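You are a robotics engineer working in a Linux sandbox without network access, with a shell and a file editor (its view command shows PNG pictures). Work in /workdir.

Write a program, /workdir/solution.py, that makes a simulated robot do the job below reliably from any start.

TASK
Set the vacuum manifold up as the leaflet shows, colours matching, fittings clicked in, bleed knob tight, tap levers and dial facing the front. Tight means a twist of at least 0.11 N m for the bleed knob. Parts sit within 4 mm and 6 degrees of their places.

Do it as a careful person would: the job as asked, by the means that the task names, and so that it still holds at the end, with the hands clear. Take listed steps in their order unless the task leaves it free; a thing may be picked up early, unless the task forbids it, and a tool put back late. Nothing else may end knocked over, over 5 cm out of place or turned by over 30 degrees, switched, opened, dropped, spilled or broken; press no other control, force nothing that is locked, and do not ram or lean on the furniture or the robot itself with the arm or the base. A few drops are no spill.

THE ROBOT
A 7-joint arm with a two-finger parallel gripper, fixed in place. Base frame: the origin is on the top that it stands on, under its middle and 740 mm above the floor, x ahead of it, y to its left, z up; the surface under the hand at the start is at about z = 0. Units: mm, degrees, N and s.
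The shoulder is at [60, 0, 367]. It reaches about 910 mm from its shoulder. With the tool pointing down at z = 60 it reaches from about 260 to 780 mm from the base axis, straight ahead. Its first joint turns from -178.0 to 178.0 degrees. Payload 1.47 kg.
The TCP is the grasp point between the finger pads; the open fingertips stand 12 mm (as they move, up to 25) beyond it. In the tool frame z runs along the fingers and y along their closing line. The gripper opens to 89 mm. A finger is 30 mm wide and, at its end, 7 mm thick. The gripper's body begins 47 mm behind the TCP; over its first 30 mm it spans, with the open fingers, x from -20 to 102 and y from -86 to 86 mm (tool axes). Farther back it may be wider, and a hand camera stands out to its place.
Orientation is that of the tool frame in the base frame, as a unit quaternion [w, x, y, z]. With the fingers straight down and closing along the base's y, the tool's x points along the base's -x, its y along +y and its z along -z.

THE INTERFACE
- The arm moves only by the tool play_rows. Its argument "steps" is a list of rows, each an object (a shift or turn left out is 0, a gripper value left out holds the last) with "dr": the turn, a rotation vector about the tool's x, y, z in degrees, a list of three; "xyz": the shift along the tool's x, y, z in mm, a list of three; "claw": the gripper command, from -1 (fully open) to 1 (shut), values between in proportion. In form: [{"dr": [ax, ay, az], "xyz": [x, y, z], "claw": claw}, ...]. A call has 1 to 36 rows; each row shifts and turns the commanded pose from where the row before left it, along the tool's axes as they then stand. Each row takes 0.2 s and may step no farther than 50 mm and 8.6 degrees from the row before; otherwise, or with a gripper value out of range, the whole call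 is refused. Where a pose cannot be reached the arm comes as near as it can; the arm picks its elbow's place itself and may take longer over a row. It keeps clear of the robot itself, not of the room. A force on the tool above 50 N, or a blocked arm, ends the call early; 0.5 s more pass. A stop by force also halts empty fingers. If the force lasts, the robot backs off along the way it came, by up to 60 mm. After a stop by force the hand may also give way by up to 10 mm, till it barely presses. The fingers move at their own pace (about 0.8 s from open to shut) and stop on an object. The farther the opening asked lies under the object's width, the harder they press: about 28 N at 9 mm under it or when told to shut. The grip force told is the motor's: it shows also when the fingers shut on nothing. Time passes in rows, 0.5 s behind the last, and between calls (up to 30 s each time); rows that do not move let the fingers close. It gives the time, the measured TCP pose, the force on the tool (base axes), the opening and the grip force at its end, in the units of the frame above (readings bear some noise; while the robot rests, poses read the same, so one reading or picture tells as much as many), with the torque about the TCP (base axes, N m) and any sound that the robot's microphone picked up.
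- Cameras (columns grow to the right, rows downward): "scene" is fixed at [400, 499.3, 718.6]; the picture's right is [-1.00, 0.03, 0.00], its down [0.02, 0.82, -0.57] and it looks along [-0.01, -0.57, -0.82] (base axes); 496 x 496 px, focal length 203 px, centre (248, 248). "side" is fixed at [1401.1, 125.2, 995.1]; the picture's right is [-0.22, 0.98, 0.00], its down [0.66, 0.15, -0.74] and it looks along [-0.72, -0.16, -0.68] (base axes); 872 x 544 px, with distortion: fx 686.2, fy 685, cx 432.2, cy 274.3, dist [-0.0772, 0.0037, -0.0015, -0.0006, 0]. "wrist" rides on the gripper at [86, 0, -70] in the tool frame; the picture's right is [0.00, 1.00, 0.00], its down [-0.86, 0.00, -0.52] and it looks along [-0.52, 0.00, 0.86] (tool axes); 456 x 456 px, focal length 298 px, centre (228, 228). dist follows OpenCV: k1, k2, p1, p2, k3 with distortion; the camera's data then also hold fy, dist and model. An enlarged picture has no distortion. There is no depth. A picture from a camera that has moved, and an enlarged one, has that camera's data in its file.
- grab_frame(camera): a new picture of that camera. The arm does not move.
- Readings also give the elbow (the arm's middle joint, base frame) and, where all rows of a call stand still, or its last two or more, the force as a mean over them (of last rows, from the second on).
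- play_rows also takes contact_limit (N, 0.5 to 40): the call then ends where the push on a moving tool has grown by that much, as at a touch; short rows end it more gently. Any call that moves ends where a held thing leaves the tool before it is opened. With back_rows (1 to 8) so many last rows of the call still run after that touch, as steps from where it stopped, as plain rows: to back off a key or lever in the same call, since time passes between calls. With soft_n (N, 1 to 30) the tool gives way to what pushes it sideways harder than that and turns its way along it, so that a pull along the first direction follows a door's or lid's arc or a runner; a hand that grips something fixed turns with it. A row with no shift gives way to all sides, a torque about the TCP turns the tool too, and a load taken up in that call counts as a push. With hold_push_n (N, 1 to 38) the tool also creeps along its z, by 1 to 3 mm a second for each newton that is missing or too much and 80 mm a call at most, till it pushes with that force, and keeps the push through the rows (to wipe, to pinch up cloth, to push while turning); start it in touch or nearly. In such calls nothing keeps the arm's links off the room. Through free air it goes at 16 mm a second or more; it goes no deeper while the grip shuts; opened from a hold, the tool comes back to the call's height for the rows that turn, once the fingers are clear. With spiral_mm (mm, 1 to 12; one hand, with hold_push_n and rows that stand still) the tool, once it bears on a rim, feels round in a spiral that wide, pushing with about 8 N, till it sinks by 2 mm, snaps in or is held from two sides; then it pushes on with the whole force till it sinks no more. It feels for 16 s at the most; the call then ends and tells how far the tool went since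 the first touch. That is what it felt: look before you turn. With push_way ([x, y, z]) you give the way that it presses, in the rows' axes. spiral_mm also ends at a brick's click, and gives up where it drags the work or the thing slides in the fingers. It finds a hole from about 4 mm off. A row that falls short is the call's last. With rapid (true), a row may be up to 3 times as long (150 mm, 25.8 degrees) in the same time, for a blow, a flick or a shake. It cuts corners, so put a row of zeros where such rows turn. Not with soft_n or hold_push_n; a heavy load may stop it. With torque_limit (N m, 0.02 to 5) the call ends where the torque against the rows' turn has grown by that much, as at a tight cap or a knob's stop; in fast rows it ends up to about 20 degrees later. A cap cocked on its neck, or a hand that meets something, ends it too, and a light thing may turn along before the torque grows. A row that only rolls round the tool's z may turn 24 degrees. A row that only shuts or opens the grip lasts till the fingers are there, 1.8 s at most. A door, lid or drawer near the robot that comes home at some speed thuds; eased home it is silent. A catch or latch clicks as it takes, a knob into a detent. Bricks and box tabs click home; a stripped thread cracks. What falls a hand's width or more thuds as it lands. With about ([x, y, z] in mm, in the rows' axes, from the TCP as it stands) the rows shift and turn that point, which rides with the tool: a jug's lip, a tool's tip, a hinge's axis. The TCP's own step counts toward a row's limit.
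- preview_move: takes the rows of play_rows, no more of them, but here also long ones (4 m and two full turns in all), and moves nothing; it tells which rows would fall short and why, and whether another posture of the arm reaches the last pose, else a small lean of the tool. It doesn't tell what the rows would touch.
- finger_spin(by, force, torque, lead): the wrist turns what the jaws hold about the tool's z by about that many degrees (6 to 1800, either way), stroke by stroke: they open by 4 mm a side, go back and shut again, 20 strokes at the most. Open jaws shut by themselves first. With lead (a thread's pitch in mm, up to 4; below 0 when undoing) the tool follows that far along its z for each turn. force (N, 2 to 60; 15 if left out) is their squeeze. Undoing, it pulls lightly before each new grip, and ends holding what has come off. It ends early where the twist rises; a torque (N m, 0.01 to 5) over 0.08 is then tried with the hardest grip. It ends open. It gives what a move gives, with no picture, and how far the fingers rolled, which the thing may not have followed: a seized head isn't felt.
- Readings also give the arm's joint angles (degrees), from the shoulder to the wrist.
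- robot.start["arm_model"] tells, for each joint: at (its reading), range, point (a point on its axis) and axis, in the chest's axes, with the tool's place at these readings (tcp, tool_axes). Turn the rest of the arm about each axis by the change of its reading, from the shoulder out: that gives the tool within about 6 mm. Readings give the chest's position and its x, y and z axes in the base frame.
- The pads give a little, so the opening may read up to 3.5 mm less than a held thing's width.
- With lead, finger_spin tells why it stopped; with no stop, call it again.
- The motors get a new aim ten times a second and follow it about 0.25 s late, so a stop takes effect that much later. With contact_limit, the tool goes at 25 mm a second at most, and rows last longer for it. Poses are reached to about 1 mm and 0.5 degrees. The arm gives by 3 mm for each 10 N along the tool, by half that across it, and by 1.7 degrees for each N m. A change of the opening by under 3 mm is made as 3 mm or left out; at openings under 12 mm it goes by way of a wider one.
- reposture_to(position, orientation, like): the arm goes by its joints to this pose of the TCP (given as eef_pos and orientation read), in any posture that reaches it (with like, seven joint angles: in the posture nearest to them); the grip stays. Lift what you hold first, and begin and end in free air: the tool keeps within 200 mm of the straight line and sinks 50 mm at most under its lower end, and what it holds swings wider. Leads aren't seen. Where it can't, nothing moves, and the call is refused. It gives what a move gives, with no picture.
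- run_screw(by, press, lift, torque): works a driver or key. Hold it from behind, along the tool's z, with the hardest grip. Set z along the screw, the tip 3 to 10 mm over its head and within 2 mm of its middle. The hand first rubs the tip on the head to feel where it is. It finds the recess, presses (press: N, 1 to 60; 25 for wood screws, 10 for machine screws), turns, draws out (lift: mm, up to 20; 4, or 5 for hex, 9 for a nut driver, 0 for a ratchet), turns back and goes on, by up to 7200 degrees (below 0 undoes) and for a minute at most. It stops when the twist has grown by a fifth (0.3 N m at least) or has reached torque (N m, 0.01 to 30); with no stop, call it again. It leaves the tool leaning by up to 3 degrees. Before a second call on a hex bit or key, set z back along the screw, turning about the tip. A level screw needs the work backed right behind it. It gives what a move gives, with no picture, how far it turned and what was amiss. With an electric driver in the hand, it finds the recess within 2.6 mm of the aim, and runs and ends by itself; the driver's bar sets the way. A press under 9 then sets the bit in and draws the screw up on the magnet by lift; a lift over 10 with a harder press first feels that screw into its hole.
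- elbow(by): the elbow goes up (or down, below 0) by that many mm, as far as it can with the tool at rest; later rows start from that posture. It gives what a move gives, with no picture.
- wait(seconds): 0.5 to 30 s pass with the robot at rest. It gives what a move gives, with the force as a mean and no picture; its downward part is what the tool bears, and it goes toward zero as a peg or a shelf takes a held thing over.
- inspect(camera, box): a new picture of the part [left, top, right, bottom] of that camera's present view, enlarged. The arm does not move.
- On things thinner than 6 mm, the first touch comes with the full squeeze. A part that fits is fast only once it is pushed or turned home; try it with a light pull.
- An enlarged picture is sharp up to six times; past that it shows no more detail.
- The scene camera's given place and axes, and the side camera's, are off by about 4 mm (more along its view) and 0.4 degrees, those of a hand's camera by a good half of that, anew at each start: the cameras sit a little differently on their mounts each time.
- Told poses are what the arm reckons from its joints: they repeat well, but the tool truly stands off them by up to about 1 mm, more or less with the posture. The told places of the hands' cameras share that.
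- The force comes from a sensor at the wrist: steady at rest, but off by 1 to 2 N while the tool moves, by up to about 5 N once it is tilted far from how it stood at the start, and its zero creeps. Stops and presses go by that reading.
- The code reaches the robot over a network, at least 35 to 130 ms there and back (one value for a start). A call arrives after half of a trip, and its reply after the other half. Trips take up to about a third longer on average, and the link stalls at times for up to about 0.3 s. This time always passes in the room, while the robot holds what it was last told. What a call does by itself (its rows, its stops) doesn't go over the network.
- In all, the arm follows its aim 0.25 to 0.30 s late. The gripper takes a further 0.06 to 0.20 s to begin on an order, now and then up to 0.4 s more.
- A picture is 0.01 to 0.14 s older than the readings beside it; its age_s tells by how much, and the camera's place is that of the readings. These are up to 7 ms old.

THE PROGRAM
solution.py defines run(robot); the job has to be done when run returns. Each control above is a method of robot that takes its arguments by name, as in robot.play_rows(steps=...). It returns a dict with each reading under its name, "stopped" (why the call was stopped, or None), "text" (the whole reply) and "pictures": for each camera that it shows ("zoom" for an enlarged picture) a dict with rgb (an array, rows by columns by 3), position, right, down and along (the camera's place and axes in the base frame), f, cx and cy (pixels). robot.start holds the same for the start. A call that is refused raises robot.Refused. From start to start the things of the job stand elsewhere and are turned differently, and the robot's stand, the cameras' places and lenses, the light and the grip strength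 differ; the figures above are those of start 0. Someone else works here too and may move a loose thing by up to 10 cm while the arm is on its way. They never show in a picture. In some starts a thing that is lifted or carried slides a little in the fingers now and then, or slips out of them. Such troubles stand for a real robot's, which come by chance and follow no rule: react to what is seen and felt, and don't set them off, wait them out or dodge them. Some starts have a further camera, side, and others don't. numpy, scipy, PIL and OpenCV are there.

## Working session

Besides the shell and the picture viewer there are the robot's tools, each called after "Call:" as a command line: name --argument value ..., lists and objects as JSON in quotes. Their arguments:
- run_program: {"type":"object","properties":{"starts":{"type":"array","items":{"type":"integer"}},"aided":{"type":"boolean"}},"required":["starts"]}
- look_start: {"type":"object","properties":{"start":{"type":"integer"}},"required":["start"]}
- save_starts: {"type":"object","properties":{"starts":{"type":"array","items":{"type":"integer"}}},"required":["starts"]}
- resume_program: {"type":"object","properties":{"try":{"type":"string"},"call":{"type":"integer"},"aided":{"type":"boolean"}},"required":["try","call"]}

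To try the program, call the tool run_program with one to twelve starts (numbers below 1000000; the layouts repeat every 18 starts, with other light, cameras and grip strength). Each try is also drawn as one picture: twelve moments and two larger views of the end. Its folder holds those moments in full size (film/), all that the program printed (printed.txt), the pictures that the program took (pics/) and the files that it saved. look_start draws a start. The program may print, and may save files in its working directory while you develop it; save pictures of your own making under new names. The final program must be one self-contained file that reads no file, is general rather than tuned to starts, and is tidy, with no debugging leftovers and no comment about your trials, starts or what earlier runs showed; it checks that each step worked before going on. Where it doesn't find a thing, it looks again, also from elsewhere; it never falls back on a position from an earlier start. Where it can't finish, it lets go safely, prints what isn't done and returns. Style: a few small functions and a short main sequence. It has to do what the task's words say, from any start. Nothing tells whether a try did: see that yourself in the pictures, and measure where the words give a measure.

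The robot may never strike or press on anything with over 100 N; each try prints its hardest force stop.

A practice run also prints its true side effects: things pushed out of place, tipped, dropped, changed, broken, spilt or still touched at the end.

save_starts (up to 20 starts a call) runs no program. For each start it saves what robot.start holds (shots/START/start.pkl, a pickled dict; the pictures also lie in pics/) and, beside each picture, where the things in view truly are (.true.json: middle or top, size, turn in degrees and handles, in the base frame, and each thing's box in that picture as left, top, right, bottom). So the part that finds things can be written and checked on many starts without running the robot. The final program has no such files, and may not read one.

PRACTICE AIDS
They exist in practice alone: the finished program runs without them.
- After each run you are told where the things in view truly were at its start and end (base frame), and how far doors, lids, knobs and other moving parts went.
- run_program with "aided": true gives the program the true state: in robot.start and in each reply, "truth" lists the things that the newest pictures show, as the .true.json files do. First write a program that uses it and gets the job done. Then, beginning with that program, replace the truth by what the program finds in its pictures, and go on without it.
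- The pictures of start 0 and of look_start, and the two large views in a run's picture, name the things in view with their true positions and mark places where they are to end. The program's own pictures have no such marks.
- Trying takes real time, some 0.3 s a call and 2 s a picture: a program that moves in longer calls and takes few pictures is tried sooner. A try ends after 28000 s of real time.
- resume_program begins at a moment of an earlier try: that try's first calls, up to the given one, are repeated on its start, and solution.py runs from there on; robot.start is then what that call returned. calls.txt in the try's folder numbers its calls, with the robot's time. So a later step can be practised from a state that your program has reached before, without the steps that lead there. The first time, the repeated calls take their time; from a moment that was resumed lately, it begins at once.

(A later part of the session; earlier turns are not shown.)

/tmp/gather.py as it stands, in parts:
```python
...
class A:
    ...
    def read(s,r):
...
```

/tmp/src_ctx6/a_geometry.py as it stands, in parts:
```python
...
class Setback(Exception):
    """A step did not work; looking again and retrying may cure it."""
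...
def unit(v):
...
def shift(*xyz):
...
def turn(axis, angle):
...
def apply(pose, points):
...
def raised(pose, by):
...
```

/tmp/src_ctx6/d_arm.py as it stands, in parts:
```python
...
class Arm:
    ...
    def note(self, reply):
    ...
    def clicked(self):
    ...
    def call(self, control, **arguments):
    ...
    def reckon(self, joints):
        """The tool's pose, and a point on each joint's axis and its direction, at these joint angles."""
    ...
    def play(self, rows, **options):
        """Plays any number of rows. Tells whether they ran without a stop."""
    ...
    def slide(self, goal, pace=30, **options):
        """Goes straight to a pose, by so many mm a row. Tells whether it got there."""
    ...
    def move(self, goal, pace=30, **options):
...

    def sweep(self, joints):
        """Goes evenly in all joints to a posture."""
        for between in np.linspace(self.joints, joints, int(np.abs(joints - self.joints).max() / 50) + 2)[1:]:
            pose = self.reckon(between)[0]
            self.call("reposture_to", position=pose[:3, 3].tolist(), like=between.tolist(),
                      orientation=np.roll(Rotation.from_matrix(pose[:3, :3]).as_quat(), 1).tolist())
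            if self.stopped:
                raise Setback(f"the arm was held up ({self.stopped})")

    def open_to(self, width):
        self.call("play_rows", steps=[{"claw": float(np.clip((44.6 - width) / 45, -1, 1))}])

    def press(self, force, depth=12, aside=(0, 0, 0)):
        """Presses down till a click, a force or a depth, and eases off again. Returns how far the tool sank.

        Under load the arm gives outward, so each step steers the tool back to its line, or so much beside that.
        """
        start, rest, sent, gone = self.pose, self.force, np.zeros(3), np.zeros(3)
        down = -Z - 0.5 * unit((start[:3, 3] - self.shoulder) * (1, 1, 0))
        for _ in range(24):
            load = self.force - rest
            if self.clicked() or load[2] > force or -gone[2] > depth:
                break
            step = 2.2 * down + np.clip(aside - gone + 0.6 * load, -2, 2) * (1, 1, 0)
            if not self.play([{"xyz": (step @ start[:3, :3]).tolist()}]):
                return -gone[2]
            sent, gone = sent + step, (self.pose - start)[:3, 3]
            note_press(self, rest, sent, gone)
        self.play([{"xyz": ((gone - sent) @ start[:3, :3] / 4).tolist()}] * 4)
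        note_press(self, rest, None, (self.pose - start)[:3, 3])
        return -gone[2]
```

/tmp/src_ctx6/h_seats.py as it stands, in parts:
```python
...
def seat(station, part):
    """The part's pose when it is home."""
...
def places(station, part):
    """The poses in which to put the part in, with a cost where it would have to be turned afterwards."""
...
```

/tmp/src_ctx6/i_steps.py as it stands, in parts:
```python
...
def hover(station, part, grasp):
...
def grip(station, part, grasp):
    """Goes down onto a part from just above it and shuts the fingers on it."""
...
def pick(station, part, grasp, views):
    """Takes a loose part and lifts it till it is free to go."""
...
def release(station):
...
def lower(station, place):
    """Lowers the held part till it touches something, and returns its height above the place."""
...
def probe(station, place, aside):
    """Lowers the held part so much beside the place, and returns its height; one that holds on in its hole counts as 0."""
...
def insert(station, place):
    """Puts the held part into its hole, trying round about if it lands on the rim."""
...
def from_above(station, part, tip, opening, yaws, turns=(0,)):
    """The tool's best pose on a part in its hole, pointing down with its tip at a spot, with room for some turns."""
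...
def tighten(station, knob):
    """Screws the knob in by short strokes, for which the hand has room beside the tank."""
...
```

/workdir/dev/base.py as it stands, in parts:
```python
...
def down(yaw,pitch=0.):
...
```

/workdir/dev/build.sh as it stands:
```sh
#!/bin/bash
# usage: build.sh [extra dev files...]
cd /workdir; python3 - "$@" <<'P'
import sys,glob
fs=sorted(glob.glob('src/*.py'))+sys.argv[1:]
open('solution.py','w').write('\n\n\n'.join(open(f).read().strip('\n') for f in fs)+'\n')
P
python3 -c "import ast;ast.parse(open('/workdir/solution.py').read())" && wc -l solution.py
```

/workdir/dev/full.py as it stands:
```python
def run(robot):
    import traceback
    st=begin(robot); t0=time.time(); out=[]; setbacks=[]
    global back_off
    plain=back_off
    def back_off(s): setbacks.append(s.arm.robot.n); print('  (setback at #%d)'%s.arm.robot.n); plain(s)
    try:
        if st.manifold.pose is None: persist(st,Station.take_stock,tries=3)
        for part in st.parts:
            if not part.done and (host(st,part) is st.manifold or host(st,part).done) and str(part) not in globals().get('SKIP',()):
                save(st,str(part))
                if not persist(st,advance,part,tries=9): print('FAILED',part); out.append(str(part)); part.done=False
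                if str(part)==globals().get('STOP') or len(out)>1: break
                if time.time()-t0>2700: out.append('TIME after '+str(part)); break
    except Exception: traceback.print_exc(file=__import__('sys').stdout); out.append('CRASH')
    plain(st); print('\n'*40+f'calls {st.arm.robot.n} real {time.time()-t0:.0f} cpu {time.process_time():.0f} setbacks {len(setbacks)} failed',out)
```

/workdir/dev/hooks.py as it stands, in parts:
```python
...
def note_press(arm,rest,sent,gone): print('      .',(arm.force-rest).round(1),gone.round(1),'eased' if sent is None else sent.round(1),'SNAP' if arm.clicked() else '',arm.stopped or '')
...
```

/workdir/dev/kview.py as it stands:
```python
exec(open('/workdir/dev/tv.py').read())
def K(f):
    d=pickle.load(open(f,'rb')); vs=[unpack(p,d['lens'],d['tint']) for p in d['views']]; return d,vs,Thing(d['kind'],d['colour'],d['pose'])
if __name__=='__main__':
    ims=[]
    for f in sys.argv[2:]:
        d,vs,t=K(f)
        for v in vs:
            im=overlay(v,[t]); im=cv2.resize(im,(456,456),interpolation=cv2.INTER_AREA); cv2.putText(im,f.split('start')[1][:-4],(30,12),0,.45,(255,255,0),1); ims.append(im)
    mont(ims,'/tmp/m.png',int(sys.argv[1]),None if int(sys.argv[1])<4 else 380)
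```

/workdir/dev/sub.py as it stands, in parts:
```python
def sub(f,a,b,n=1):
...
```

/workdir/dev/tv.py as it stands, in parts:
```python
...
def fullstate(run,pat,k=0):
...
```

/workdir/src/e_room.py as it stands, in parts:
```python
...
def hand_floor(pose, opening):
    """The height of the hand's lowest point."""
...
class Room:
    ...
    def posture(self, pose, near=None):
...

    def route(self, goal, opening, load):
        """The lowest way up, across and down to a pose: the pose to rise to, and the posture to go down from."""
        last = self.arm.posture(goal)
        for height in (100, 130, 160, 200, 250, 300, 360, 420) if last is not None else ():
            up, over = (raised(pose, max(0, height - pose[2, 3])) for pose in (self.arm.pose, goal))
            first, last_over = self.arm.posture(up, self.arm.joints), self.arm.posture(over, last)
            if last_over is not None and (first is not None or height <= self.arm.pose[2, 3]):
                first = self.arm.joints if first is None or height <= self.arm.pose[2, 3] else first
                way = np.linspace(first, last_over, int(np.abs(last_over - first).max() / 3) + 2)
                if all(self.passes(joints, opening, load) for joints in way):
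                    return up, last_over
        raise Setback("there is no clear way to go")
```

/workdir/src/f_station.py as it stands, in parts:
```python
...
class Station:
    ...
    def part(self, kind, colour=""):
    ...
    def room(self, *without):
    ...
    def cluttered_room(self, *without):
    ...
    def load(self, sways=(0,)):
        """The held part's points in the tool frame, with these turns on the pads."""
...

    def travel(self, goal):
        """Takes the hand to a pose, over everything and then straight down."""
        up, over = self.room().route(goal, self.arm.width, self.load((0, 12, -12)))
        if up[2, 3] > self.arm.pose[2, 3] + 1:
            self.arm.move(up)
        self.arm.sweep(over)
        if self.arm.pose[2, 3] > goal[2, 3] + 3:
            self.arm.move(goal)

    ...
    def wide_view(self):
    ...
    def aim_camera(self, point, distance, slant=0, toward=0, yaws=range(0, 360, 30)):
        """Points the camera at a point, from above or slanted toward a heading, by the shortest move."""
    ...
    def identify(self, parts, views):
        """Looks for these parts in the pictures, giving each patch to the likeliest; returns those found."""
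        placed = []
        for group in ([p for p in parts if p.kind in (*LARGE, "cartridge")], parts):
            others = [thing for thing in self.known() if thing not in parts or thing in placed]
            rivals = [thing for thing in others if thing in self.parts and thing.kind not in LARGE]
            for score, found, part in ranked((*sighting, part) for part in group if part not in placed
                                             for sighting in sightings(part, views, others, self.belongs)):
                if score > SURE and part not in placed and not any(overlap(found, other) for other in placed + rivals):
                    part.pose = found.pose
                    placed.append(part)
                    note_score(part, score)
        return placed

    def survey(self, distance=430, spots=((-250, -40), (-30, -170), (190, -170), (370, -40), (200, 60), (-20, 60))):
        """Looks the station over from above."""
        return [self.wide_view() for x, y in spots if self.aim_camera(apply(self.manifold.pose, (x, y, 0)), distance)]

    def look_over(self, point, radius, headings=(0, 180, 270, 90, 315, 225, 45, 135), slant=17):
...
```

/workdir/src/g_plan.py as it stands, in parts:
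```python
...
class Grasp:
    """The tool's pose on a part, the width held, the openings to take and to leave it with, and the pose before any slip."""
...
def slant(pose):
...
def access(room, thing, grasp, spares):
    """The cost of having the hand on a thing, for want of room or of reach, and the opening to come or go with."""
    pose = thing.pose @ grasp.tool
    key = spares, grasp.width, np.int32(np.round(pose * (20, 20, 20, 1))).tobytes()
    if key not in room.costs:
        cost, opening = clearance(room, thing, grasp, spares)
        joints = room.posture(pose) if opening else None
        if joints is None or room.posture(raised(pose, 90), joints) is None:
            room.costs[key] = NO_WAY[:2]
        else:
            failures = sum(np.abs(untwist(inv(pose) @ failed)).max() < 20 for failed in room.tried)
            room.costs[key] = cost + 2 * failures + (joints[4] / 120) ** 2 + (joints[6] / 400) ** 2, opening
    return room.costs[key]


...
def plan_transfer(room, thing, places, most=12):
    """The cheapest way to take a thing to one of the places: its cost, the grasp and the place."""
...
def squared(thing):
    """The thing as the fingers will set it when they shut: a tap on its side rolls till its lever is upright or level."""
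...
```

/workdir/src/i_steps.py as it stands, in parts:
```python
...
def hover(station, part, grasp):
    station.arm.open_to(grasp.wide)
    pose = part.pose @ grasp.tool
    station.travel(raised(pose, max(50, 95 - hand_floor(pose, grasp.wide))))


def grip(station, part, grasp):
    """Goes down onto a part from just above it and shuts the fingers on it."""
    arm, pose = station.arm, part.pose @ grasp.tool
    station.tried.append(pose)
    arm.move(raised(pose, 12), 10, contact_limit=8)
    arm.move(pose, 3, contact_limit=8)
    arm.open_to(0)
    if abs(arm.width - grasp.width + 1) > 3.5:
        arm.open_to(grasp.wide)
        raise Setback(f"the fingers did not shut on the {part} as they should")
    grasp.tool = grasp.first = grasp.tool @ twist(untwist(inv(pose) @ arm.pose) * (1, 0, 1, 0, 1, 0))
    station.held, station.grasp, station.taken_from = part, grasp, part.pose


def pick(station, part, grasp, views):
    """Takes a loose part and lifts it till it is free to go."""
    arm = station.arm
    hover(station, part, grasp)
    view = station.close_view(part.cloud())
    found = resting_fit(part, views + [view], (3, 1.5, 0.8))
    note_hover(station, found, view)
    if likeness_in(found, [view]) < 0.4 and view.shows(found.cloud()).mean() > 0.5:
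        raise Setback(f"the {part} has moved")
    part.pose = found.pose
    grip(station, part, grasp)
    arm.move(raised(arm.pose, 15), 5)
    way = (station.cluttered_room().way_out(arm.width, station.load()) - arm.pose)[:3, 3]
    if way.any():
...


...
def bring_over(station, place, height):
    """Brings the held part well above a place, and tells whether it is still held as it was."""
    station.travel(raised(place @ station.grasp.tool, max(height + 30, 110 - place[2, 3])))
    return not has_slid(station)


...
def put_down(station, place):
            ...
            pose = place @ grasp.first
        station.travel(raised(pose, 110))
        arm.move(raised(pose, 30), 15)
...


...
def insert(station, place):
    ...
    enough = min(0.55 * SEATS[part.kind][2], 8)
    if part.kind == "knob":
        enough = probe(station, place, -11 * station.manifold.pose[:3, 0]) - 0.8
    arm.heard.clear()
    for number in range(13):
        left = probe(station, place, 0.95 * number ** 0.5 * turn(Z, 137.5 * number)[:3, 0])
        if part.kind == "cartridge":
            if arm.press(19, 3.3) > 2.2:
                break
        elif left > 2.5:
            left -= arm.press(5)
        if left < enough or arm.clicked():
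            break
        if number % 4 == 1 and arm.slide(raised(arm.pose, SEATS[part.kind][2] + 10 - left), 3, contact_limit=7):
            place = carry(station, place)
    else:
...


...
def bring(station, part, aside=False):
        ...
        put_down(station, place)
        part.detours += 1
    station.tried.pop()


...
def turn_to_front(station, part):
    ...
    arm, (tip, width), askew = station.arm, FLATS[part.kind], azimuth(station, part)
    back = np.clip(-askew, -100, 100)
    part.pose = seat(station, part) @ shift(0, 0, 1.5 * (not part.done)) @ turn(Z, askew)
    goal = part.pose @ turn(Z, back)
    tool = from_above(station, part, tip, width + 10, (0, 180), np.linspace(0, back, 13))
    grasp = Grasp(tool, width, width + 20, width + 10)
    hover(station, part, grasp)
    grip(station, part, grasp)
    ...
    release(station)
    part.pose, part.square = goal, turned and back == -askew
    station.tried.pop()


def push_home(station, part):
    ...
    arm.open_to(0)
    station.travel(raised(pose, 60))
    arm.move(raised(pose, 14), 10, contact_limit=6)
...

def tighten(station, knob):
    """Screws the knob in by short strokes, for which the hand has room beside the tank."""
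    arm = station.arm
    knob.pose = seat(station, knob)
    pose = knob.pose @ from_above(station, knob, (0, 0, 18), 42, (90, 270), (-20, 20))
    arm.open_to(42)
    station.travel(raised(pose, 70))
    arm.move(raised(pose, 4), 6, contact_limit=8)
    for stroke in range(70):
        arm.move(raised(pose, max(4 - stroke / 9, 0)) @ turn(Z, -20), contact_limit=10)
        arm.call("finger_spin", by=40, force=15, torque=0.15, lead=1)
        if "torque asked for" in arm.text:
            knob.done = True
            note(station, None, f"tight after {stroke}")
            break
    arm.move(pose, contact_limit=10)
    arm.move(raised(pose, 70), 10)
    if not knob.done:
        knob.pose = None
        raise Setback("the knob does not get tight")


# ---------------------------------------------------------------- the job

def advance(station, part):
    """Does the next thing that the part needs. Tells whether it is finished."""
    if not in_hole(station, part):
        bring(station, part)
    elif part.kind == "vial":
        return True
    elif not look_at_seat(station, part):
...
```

```bash
cd /workdir; sed -n '1070,1084p' runs/037_start8/calls.txt | cut -c1-200; cat > /tmp/t3.py <<'P'
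exec(open('/workdir/dev/kview.py').read().split("if __name__")[0])
s=fullstate('037_start8','green_tap'); p=s.part('tap','green')
d,vs,t=K(sorted(glob.glob('/workdir/runs/037_start8/k10[67]*hover_green_tap.pkl'))[0]); p.pose=t.pose; room=s.cluttered_room(p)
c,g,pl=plan_transfer(room,p,places(s,p)); pose=p.pose@g.tool; j=s.arm.posture(pose); print(c,pose.round(2),j, s.arm.posture(pl@g.tool))
s.held,s.grasp=p,g; s.arm.pose=raised(pose,15); s.arm.joints=s.arm.posture(s.arm.pose,j)
goal=raised(pl@g.tool,38); up,over=s.room().route(goal,g.width,s.load((0,12,-12))); j1=s.arm.posture(up,s.arm.joints); print(up[:3,3],j1,over)
for b in np.linspace(j1,over,int(np.abs(over-j1).max()/50)+2): print(b,s.arm.reckon(b)[0][:3,3],slant(s.arm.reckon(b)[0]))
P
OMP_NUM_THREADS=1 timeout 300 python3 -u /tmp/t3.py; rm -f /tmp/m.png; python3 dev/kview.py 3 runs/037_start8/k09{1,4}*hover_green_tap.pkl runs/037_start8/k103*hover_green_tap.pkl runs/037_start8/k10[45]*held_green_tap.pkl runs/037_start8/k107*hover_green*  runs/037_start8/k108*held_green*
```

```text
1070 1992.1 s reposture_to
1071 1993.9 s reposture_to
1072 1995.1 s play_rows
1073 1996.4 s wait
1074 1996.7 s inspect
1075 2001.0 s play_rows
1076 2002.6 s play_rows
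1077 2004.0 s play_rows
1078 2005.4 s play_rows
1079 2007.8 s play_rows
1080 2010.4 s play_rows
1081 2012.5 s reposture_to
1082 2014.6 s reposture_to
1083 2016.4 s reposture_to
1084 2018.2 s reposture_to
7.506329134723915 [[  0.45   0.85   0.26 318.5 ]
 [  0.45  -0.47   0.76 372.7 ]
 [  0.77  -0.22  -0.6   31.27]
 [  0.     0.     0.     1.  ]] [ 39.96  60.43   1.76 142.07 -23.76 -72.6    3.43] [ 40.65  17.36  -4.19 133.82 -62.66  41.79 -45.41]
[318.5 372.7 200. ] [ 37.1   18.71   1.36 159.93 -32.78 -51.76  16.78] [ 39.46   8.38  -1.94 134.78 -56.07  47.   -54.29]
[ 37.1   18.71   1.36 159.93 -32.78 -51.76  16.78] [318.5 372.7 200. ] 53.13666573165771
[ 38.28  13.55  -0.29 147.36 -44.43  -2.38 -18.76] [372.02 319.84 131.38] 20.856375674121722
[ 39.46   8.38  -1.94 134.78 -56.07  47.   -54.29] [473.51 181.95 200.  ] 38.04115751209762
```

View /tmp/m.png

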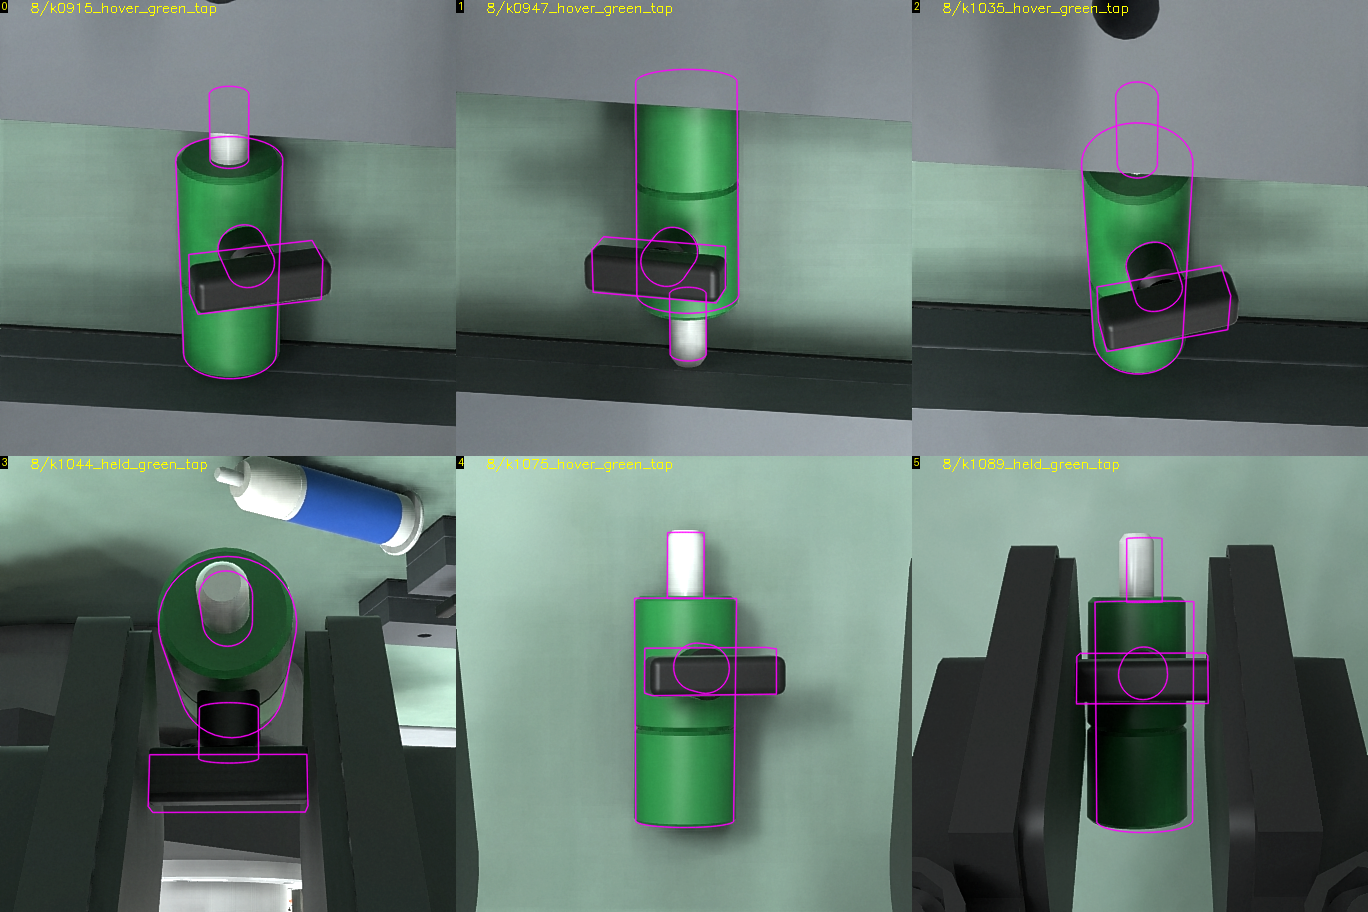

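```bash
cd /workdir; for s in 5 6 8; do grep -v '^ *\. \|^$' runs/037_start$s/printed.txt | cut -c1-150 | sed -n '/^gauge/,/^red tap/p'; done; grep -v '^ *\. \|^$' runs/037_start8/printed.txt | cut -c1-150 | sed -n '/^knob/,/^gauge/p'
```

```text
gauge #999 direct slants 52 38 w 40 54 lik 0.84 at [ 110. -293.   11.]
    hover lik 0.79 shown 1.00
    held 0.66 SLID [-1.5  1.4 -1.8] 0.81
    held 0.78 
    down [0.2 0.7 1.4] F [-0.2  0.2  1.6] w 39.6 stops so far: 1, the hardest at 50 N | row 7: touch
    seen [   3.2    0.9    1.4    6.7    1.4 -165.1] lik 0.72 2
Trying again: the hand was held up (stopped in row 3: the force on the tool changed by as much as was asked; the commanded pose now lies on the row's 
  (setback at #1043)
    seen [   3.     1.1    1.5    6.4    1.4 -165. ] lik 0.71 2
    turned [ 0.6 -0.1 -0. ] F [ 0.1 -0.2  0.3] w 21.8 stops so far: 1, the hardest at 50 N
    seen [ -1.3   3.5   1.2   3.2   5.  -64.7] lik 0.78 2
    turned [ 0.9 -0.2  0.2] F [-1.2  1.9  0.8] w 21.8 stops so far: 1, the hardest at 50 N
    seen [ 1.  -1.   1.4 -0.6 -1.3 -0.3] lik 0.79 2
    pushed to 0.3 lean [-0.  0.  0.] SNAP
    seen [-1.4 -0.1  0.4  0.2  2.2  0.5] lik 0.78 2
  host lid [-1.   0.1 -0.3] lik 0.97 2
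red tap #1139 direct slants 8 8 w 22 36 lik 0.84 at [244.  36.  27.]
gauge #1071 direct slants 38 52 w 40 54 lik 0.85 at [   7. -219.   11.]
    hover lik 0.73 shown 1.00
    held 0.85 
    down [ 0.3 -0.4  1.6] F [0.2 0.  1.3] w 40.1 row 7: touch
    seen [   1.3    1.6    1.6    4.4    2.4 -135. ] lik 0.74 2
    turned [-0.4 -0.5  0.5] F [-1.5  1.7 -0.1] w 22.1 
    seen [ -2.9   0.9   1.9   1.    4.9 -35.1] lik 0.83 2
    turned [-0.2 -0.4  0. ] F [-1.6 -0.8  2.8] w 22.1 
    seen [-0.9 -1.1  1.6 -0.6  1.8  0. ] lik 0.78 2
    pushed to 0.7 lean [ 0. -0.  0.] SNAP
    seen [-0.9 -0.9  0.2 -0.6  1.4  0.2] lik 0.79 2
calls 1176 real 2789 cpu 203 setbacks 10 failed ['nipple', 'TIME after gauge']
gauge #638 direct slants 38 52 w 40 54 lik 0.85 at [  76. -204.   11.]
    hover lik 0.73 shown 1.00
    held 0.72 
    down [-0.8  0.3  1. ] F [-0.1 -0.8  0.6] w 40.0 row 7: touch
    seen [ -3.7   1.8   1.5   6.9  -2.3 149.9] lik 0.72 2
    turned [-0.5 -0.5  0.6] F [-0.8  3.4 -0.5] w 22.1 
    seen [ 2.6  2.7  1.6  2.1 -4.9 49.8] lik 0.70 2
    turned [-0.   0.   1.7] F [ 2.7  1.8 -0.7] w 22.1 
    seen [-0.1 -0.6  1.4 -0.5 -0.7 -0.9] lik 0.78 2
    pushed to 0.1 lean [0. 0. 0.] SNAP
    seen [-1.6 -0.4  0.4 -0.2  1.6 -1. ] lik 0.79 2
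  host lid [-0.4  0.3 -0. ] lik 0.96 2
red tap #759 direct slants 0 0 w 22 36 lik 0.85 at [245.  21.  27.]
knob #361 direct slants 0 0 w 27.6 41.6 lik 0.83 at [  86. -132.   14.]
    hover lik 0.75 shown 1.00
    held 0.66 
    down [-11.7   0.8   6.8] F [ 0.7 -0.8 -0.3] w 27.6 row 4: touch
    down [-0.1 -0.1  6.5] F [ 0.4 -1.1 -0.1] w 27.6 row 4: touch
    down [-0.4  0.1  6.5] F [ 0.7 -0.9 -0.1] w 27.6 row 3: touch
    seen [ 0.2  0.4  7.1  0.7 -1.  -0. ] lik 0.91 2
    tight after 47  F [ 0.9 -0.8 -1.1] w 41.6 fingers rolled: 21.0 | strokes: 2 | stopped: the twist at the wrist rose to the torque asked for
    seen [ 0.7 -1.   0.8 -2.1 -0.9 -0. ] lik 0.71 2
  host manifold [ 0.6  0.1 -0.1] lik 0.80 2
nipple #524 DETOUR slants 30 30 w 47 61 lik 0.91 at [-94.  74.   8.]
    hover lik 0.95 shown 1.00
    held 0.52 
  host manifold [-0.1  0.1 -0. ] lik 0.79 2
nipple #564 direct slants 52 38 w 9 23 lik 0.90 at [-210. -145.    8.]
    hover lik 0.92 shown 1.00
    held 0.55 SLID [-0.   2.6  2.5] 0.85
    held 0.82 
    down [0.8 0.7 1.7] F [-0.5 -1.3  0.9] w 9.2 row 8: touch
    seen [-0.7  0.5  1.2  1.3  1.  -0. ] lik 0.82 2
    pushed to 0.4 lean [-0.  0.  0.] SNAP
    seen [-0.6  0.4 -0.2  0.9  0.7  0. ] lik 0.81 2
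  host manifold [ 0.1 -0.1  0.1] lik 0.65 2
gauge #638 direct slants 38 52 w 40 54 lik 0.85 at [  76. -204.   11.]
```

```bash
cd /workdir; cat > /tmp/e3.py <<'P'
import sys; sys.path.insert(0,'/workdir/dev')
from sub import sub
f='d_arm.py'
s=open('/workdir/src/d_arm.py').read()
a=s.index('    def sweep'); b=s.index('    def open_to')
s=s[:a]+'''    def sweep(self, joints):
        """Goes evenly in all joints to a posture; where the robot finds no way of its own, by straight steps."""
        for between in np.linspace(self.joints, joints, int(np.abs(joints - self.joints).max() / 50) + 2)[1:]:
            pose = self.reckon(between)[0]
            try:
                self.call("reposture_to", position=pose[:3, 3].tolist(), like=between.tolist(),
                          orientation=np.roll(Rotation.from_matrix(pose[:3, :3]).as_quat(), 1).tolist())
            except Setback:
                for step in np.linspace(self.joints, between, 6)[1:]:
                    self.move(self.reckon(step)[0])
            if self.stopped:
                raise Setback(f"the arm was held up ({self.stopped})")

'''+s[b:]
a=s.index('    def press')
s=s[:a]+'''    def nudge(self, *steps):
        """Shifts the tool by these steps along the base's axes."""
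        return self.play([{"xyz": (step @ self.pose[:3, :3]).tolist()} for step in steps])

    def downward(self):
        """The way to aim for a push straight down: under load the arm gives outward."""
        return -Z - 0.5 * unit((self.pose[:3, 3] - self.shoulder) * (1, 1, 0))

    def press(self, force, depth=12, aside=(0, 0, 0)):
        """Presses down till a click, a force or a depth, and eases off again. Returns how far the tool sank.

        Each step steers the tool back to its line, or to so much beside that.
        """
        start, rest, sent, gone = self.pose, self.force, np.zeros(3), np.zeros(3)
        for _ in range(24):
            load = self.force - rest
            if self.clicked() or load[2] > force or -gone[2] > depth:
                break
            step = 2.2 * self.downward() + np.clip(aside - gone + 0.6 * load, -2, 2) * (1, 1, 0)
            if not self.nudge(step):
                return -gone[2]
            sent, gone = sent + step, (self.pose - start)[:3, 3]
            note_press(self, rest, sent, gone)
        self.nudge(*[(gone - sent) / 4] * 4)
        note_press(self, rest, None, (self.pose - start)[:3, 3])
        return -gone[2]

    def rub(self):
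        """Circles twice under a growing light push, so that a part slips off an edge. Returns how far the tool sank."""
        start = self.pose
        path = np.array([k / 6 * self.downward() + 1.7 * (0 < k < 18) * turn(Z, 45 * k)[:3, 0] for k in range(19)])
        if self.nudge(*np.diff(path, axis=0)):
            note_press(self, 0, path[-1], (self.pose - start)[:3, 3])
            self.nudge(*[(self.pose[2, 3] - start[2, 3] + 3) / -6 * self.downward()] * 2)
        return (start - self.pose)[2, 3]
'''
open('/workdir/src/d_arm.py','w').write(s)

f='e_room.py'
sub(f,'''    def route(self, goal, opening, load):
        """The lowest way up, across and down to a pose: the pose to rise to, and the posture to go down from."""
        last = self.arm.posture(goal)
''','''    def route(self, goal, opening, load, near):
        """The lowest way up, across and down to a pose: the pose to rise to, and the posture to go down from."""
        last = self.arm.posture(goal, near)
''')
f='f_station.py'
sub(f,'''    def travel(self, goal):
        """Takes the hand to a pose, over everything and then straight down."""
        up, over = self.room().route(goal, self.arm.width, self.load((0, 12, -12)))
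''','''    def travel(self, goal, above=0):
        """Takes the hand to a pose, or to so much above it, over everything and then straight down."""
        near, goal = self.arm.posture(goal), raised(goal, above)
        up, over = self.room().route(goal, self.arm.width, self.load((0, 12, -12)), near)
''')
sub(f,'''    def survey(self, distance=430, spots=((-250, -40), (-30, -170), (190, -170), (370, -40), (200, 60), (-20, 60))):
        """Looks the station over from above."""
        return [self.wide_view() for x, y in spots if self.aim_camera(apply(self.manifold.pose, (x, y, 0)), distance)]
''','''    def survey(self):
        """Looks the station over from above."""
        spots = ((-250, -40), (-30, -170), (190, -170), (370, -40), (200, 60), (-20, 60))
        return [self.wide_view() for x, y in spots if self.aim_camera(apply(self.manifold.pose, (x, y, 0)), 430)]
''')
sub('g_plan.py','cost + 2 * failures','cost + 3 * failures')
f='i_steps.py'
sub(f,'station.travel(raised(pose, max(50, 95 - hand_floor(pose, grasp.wide))))','station.travel(pose, max(50, 95 - hand_floor(pose, grasp.wide)))')
sub(f,'''    station.tried.append(pose)
''','')
sub(f,'''    part.pose = found.pose
    grip(''','''    part.pose = squared(found).pose
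    grip(''')
sub(f,'station.travel(raised(place @ station.grasp.tool, max(height + 30, 110 - place[2, 3])))','station.travel(place @ station.grasp.tool, max(height + 30, 110 - place[2, 3]))')
sub(f,'station.travel(raised(pose, 110))','station.travel(pose, 110)')
sub(f,'station.travel(raised(pose, 60))','station.travel(pose, 60)')
sub(f,'''    if part.kind == "knob":
        enough = probe(station, place, -11 * station.manifold.pose[:3, 0]) - 0.8
    arm.heard.clear()
    for number in range(13):
        left = probe(station, place, 0.95 * number ** 0.5 * turn(Z, 137.5 * number)[:3, 0])
        if part.kind == "cartridge":
            if arm.press(19, 3.3) > 2.2:
                break
        elif left > 2.5:
            left -= arm.press(5)
        if left < enough or arm.clicked():
            break
''','''    arm.heard.clear()
    for number in range(11):
        left = probe(station, place, 1.1 * number ** 0.5 * turn(Z, 137.5 * number)[:3, 0])
        if part.kind == "cartridge":
            if arm.press(19, 3.3) > 2.2:
                break
        elif left > 2.5 and arm.rub() > 1:
            left = lower(station, place)
        if left < enough or arm.clicked() or part.kind == "knob":
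            break
''')
sub(f,'''    pick(station, part, grasp, views)
    if direct:''','''    station.tried += [part.pose @ grasp.tool, place @ grasp.tool]
    pick(station, part, grasp, views)
    if direct:''')
sub(f,'''        part.detours += 1
    station.tried.pop()''','''        part.detours += 1
    del station.tried[-2:]''')
sub(f,'''    back = np.clip(-askew, -100, 100)
    part.pose = seat(station, part) @ shift(0, 0, 1.5 * (not part.done)) @ turn(Z, askew)
    goal = part.pose @ turn(Z, back)
    tool = from_above(station, part, tip, width + 10, (0, 180), np.linspace(0, back, 13))
    grasp = Grasp(tool, width, width + 20, width + 10)
''','''    back, seen = np.clip(-askew, -100, 100), apply(part.pose, tip)
    part.pose = seat(station, part) @ shift(0, 0, 1.5 * (not part.done)) @ turn(Z, askew)
    goal = part.pose @ turn(Z, back)
    tool = from_above(station, part, tip, width + 10, (0, 180), np.linspace(0, back, 13))
    grasp = Grasp(tool, width, width + 16, width + 10)
    part.pose = shift((seen - apply(part.pose, tip)) * (0.5, 0.5, 0)) @ part.pose
''')
sub(f,'''turned and back == -askew
    station.tried.pop()
''','''turned and back == -askew
''')
s=open('/workdir/src/i_steps.py').read()
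a=s.index('def tighten'); b=s.index('# ---------------------------------------------------------------- the job')
s=s[:a]+'''def tighten(station, knob):
    """Screws the knob in by short strokes, for which the hand has room beside the tank, till it twice resists.

    If it never does and can be lifted, it has missed its thread and is put in again.
    """
    arm, resisted = station.arm, 0
    knob.pose = seat(station, knob)
    grasp = Grasp(from_above(station, knob, (0, 0, 18), 42, (90, 270), (-20, 20)), 27.6, 42, 42)
    pose = knob.pose @ grasp.tool
    hover(station, knob, grasp)
    arm.move(raised(pose, 4), 6, contact_limit=8)
    for stroke in range(64):
        arm.move(raised(pose, max(4 - stroke / 9, 0)) @ turn(Z, -20), contact_limit=10)
        arm.call("finger_spin", by=40, force=15, torque=0.15, lead=1)
        resisted = resisted + 1 if "torque asked for" in arm.text else 0
        if resisted == 2:
            note(station, None, f"tight after {stroke}")
            knob.done = True
            arm.move(pose, contact_limit=10)
            arm.move(raised(pose, 70), 10)
            return
    knob.pose = raised(knob.pose, 6)
    grip(station, knob, grasp)
    if arm.slide(raised(arm.pose, 10), 2, contact_limit=6):
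        insert(station, seat(station, knob))
    else:
        release(station)


'''+s[b:]
open('/workdir/src/i_steps.py','w').write(s)
P
python3 /tmp/e3.py; sed -i 's/time.time()-t0>2700/time.time()-t0>5400/; s/\\n.\*40/\\n'"'"'*3000/' dev/full.py; grep -n "3000\|5400" dev/full.py; grep -n "travel(" src/*
```

```text
14:                if time.time()-t0>5400: out.append('TIME after '+str(part)); break
16:    plain(st); print('\n'*3000+f'calls {st.arm.robot.n} real {time.time()-t0:.0f} cpu {time.process_time():.0f} setbacks {len(setbacks)} failed',out)
src/f_station.py:47:    def travel(self, goal, above=0):
src/f_station.py:95:                self.travel(pose)
src/i_steps.py:7:    station.travel(pose, max(50, 95 - hand_floor(pose, grasp.wide)))
src/i_steps.py:54:    station.travel(place @ station.grasp.tool, max(height + 30, 110 - place[2, 3]))
src/i_steps.py:74:        station.travel(pose, 110)
src/i_steps.py:255:    station.travel(pose, 60)
```

```bash
cd /workdir; python3 - <<'P'
import sys; sys.path.insert(0,'/workdir/dev')
from sub import sub
sub('d_arm.py','''            note_press(self, 0, path[-1], (self.pose - start)[:3, 3])
            self.nudge(*[(self.pose[2, 3] - start[2, 3] + 3) / -6 * self.downward()] * 2)
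''','''            note_press(self, 0, path[-1], (self.pose - start)[:3, 3])
            self.nudge(*[((self.pose - start)[:3, 3] - path[-1]) / 2] * 2)
''')
sub('g_plan.py','raised(pose, 90), joints','raised(pose, 112), joints')
P
cat dev/planall.py dev/why.py; ls /tmp/*.pkl /workdir/dev
```

```text
exec(open('/workdir/dev/tv.py').read())
for n in sys.argv[1:]:
    s=Station(FakeRobot(n)); P=pickle.load(open(f'/tmp/poses{n}.pkl','rb'))
    for t,p in zip(s.things,P): t.pose=p
    s.clutter=Clutter(s.manifold.pose); s.clutter.taken=pickle.load(open(f'/tmp/clut{n}.pkl','rb'))
    out=[]; T0=time.time()
    for t in s.parts:
        if t.pose is not None and t.kind not in __import__('os').environ.get('SKIP',''):
            t.pose=squared(t).pose; t0=time.time(); room=s.cluttered_room(t); c,g,pl=plan_transfer(room,t,places(s,t)); how=''
            if g is None or c>6+5*(t.kind in('gauge','tap')):
                d=plan_detour(room,s.manifold,t,places(s,t),20); how=f'DETOUR(direct {c:.1f})'; c,g,pl=d if d[1] else (c,g,pl)
            nm=t.colour[:1]+t.kind[:4]
            if g is None: out.append(f'{nm} NONE {time.time()-t0:.0f}s')
            elif c>4+5*(t.kind=='gauge') or how or time.time()-t0>8: out.append(f'{nm}: {how} {c:.1f} w{g.width:.0f} sl {slant(t.pose@g.tool):.0f}/{slant(pl@g.tool):.0f} {time.time()-t0:.0f}s')
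        t.pose=seat(s,t)
    print('==',n,'%.0fs'%(time.time()-T0),'; '.join(out))
import sys; ARGS=sys.argv[1:]; __name__='lib'
exec(open('/workdir/dev/scene.py').read())
from collections import Counter
ims=[]
for a in ARGS:
    n,name=a.split(':'); s,t=scene(n,name); t.pose=squared(t).pose; room=s.cluttered_room(t); M=s.manifold.pose
    C=Counter(); best=-99
    G=list(grasps(t))
    for c,g in G[::len(G)//300+1]:
        pose=t.pose@g.tool; gap=room.gap(pose,g.width); cl=clearance(room,t,g,TAKING)[1]
        why='shut' if gap<=.5 else 'open' if not cl else 'ik' if s.arm.posture(pose) is None else 'arm' if room.posture(pose) is None else 'rise' if not access(room,t,g,TAKING)[1] else 'OK'
        if why=='OK' and best_place(room,t,g,places(s,t))[1]: why='OK+place'
        C[why]+=1; best=max(best,gap)
    print(a,'at',apply(inv(M),t.middle()).round(),'r %.0f'%np.linalg.norm(t.middle()[:2]-(60,0)),'up',t.pose[2,:3].round(2),dict(C),'best gap %.1f'%best)
    k=int(__import__("os").environ.get("K",2)); R=300//k; im=np.zeros((2*R*k,2*R*k,3),np.uint8); c=apply(inv(M),t.middle())
    P=apply(inv(M),room.barred); P=P[np.argsort(P[:,2])]; P=P[P[:,2]<200]
    LUT=cv2.applyColorMap(np.uint8([range(256)]),cv2.COLORMAP_JET)[0][:,::-1]
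    for pts,col in ((P,None),(apply(inv(M),t.cloud()),(255,0,255))):
        pts=pts[(np.abs(pts[:,:2]-c[:2])<R-3).all(1)]; u=np.int32((pts[:,0]-c[0]+R)*k); v=np.int32((R-pts[:,1]+c[1])*k)
        for du,dv in itertools.product(range(2*k),repeat=2): im[v+dv,u+du]=col or LUT[np.clip(30+pts[:,2]*2,0,255).astype(int)]
    b=unit((apply(inv(M),(60,0,0))-c)[:2]); cv2.arrowedLine(im,(40,60),(int(40+30*b[0]),int(60-30*b[1])),(255,255,255),2)
    cv2.putText(im,a,(5,22),0,.8,(255,255,255),2); ims.append(im)
mont(ims,'/tmp/m.png',4,400)
/tmp/clut0.pkl
/tmp/clut1.pkl
/tmp/clut10.pkl
/tmp/clut11.pkl
/tmp/clut13.pkl
/tmp/clut14.pkl
/tmp/clut15.pkl
/tmp/clut17.pkl
/tmp/clut2.pkl
/tmp/clut3.pkl
/tmp/clut5.pkl
/tmp/clut8.pkl
/tmp/clut9.pkl
/tmp/poses0.pkl
/tmp/poses1.pkl
/tmp/poses10.pkl
/tmp/poses11.pkl
/tmp/poses13.pkl
/tmp/poses14.pkl
/tmp/poses15.pkl
/tmp/poses17.pkl
/tmp/poses2.pkl
/tmp/poses3.pkl
/tmp/poses5.pkl
/tmp/poses8.pkl
/tmp/poses9.pkl

/workdir/dev:
base.py
build.sh
full.py
give.py
hooks.py
kview.py
mont.py
off.py
planall.py
scene.py
slipdata.py
state.sh
sub.py
surv.py
survey.py
truth.json
tv.py
why.py
```

```bash
cd /workdir; dev/build.sh dev/hooks.py dev/full.py; python3 -m pyflakes solution.py 2>/dev/null | head; (while true; do free -m | awk '/Mem/{print $3}' ; sleep 10; done > /tmp/mem.log 2>&1 &) ; (sleep 900; OMP_NUM_THREADS=1 nice timeout 2500 python3 -u dev/planall.py 1 2 11 13 8 9 10 15 5 14 > /tmp/planall.log 2>&1) >/dev/null 2>&1 &
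```

```text
1829 solution.py
```

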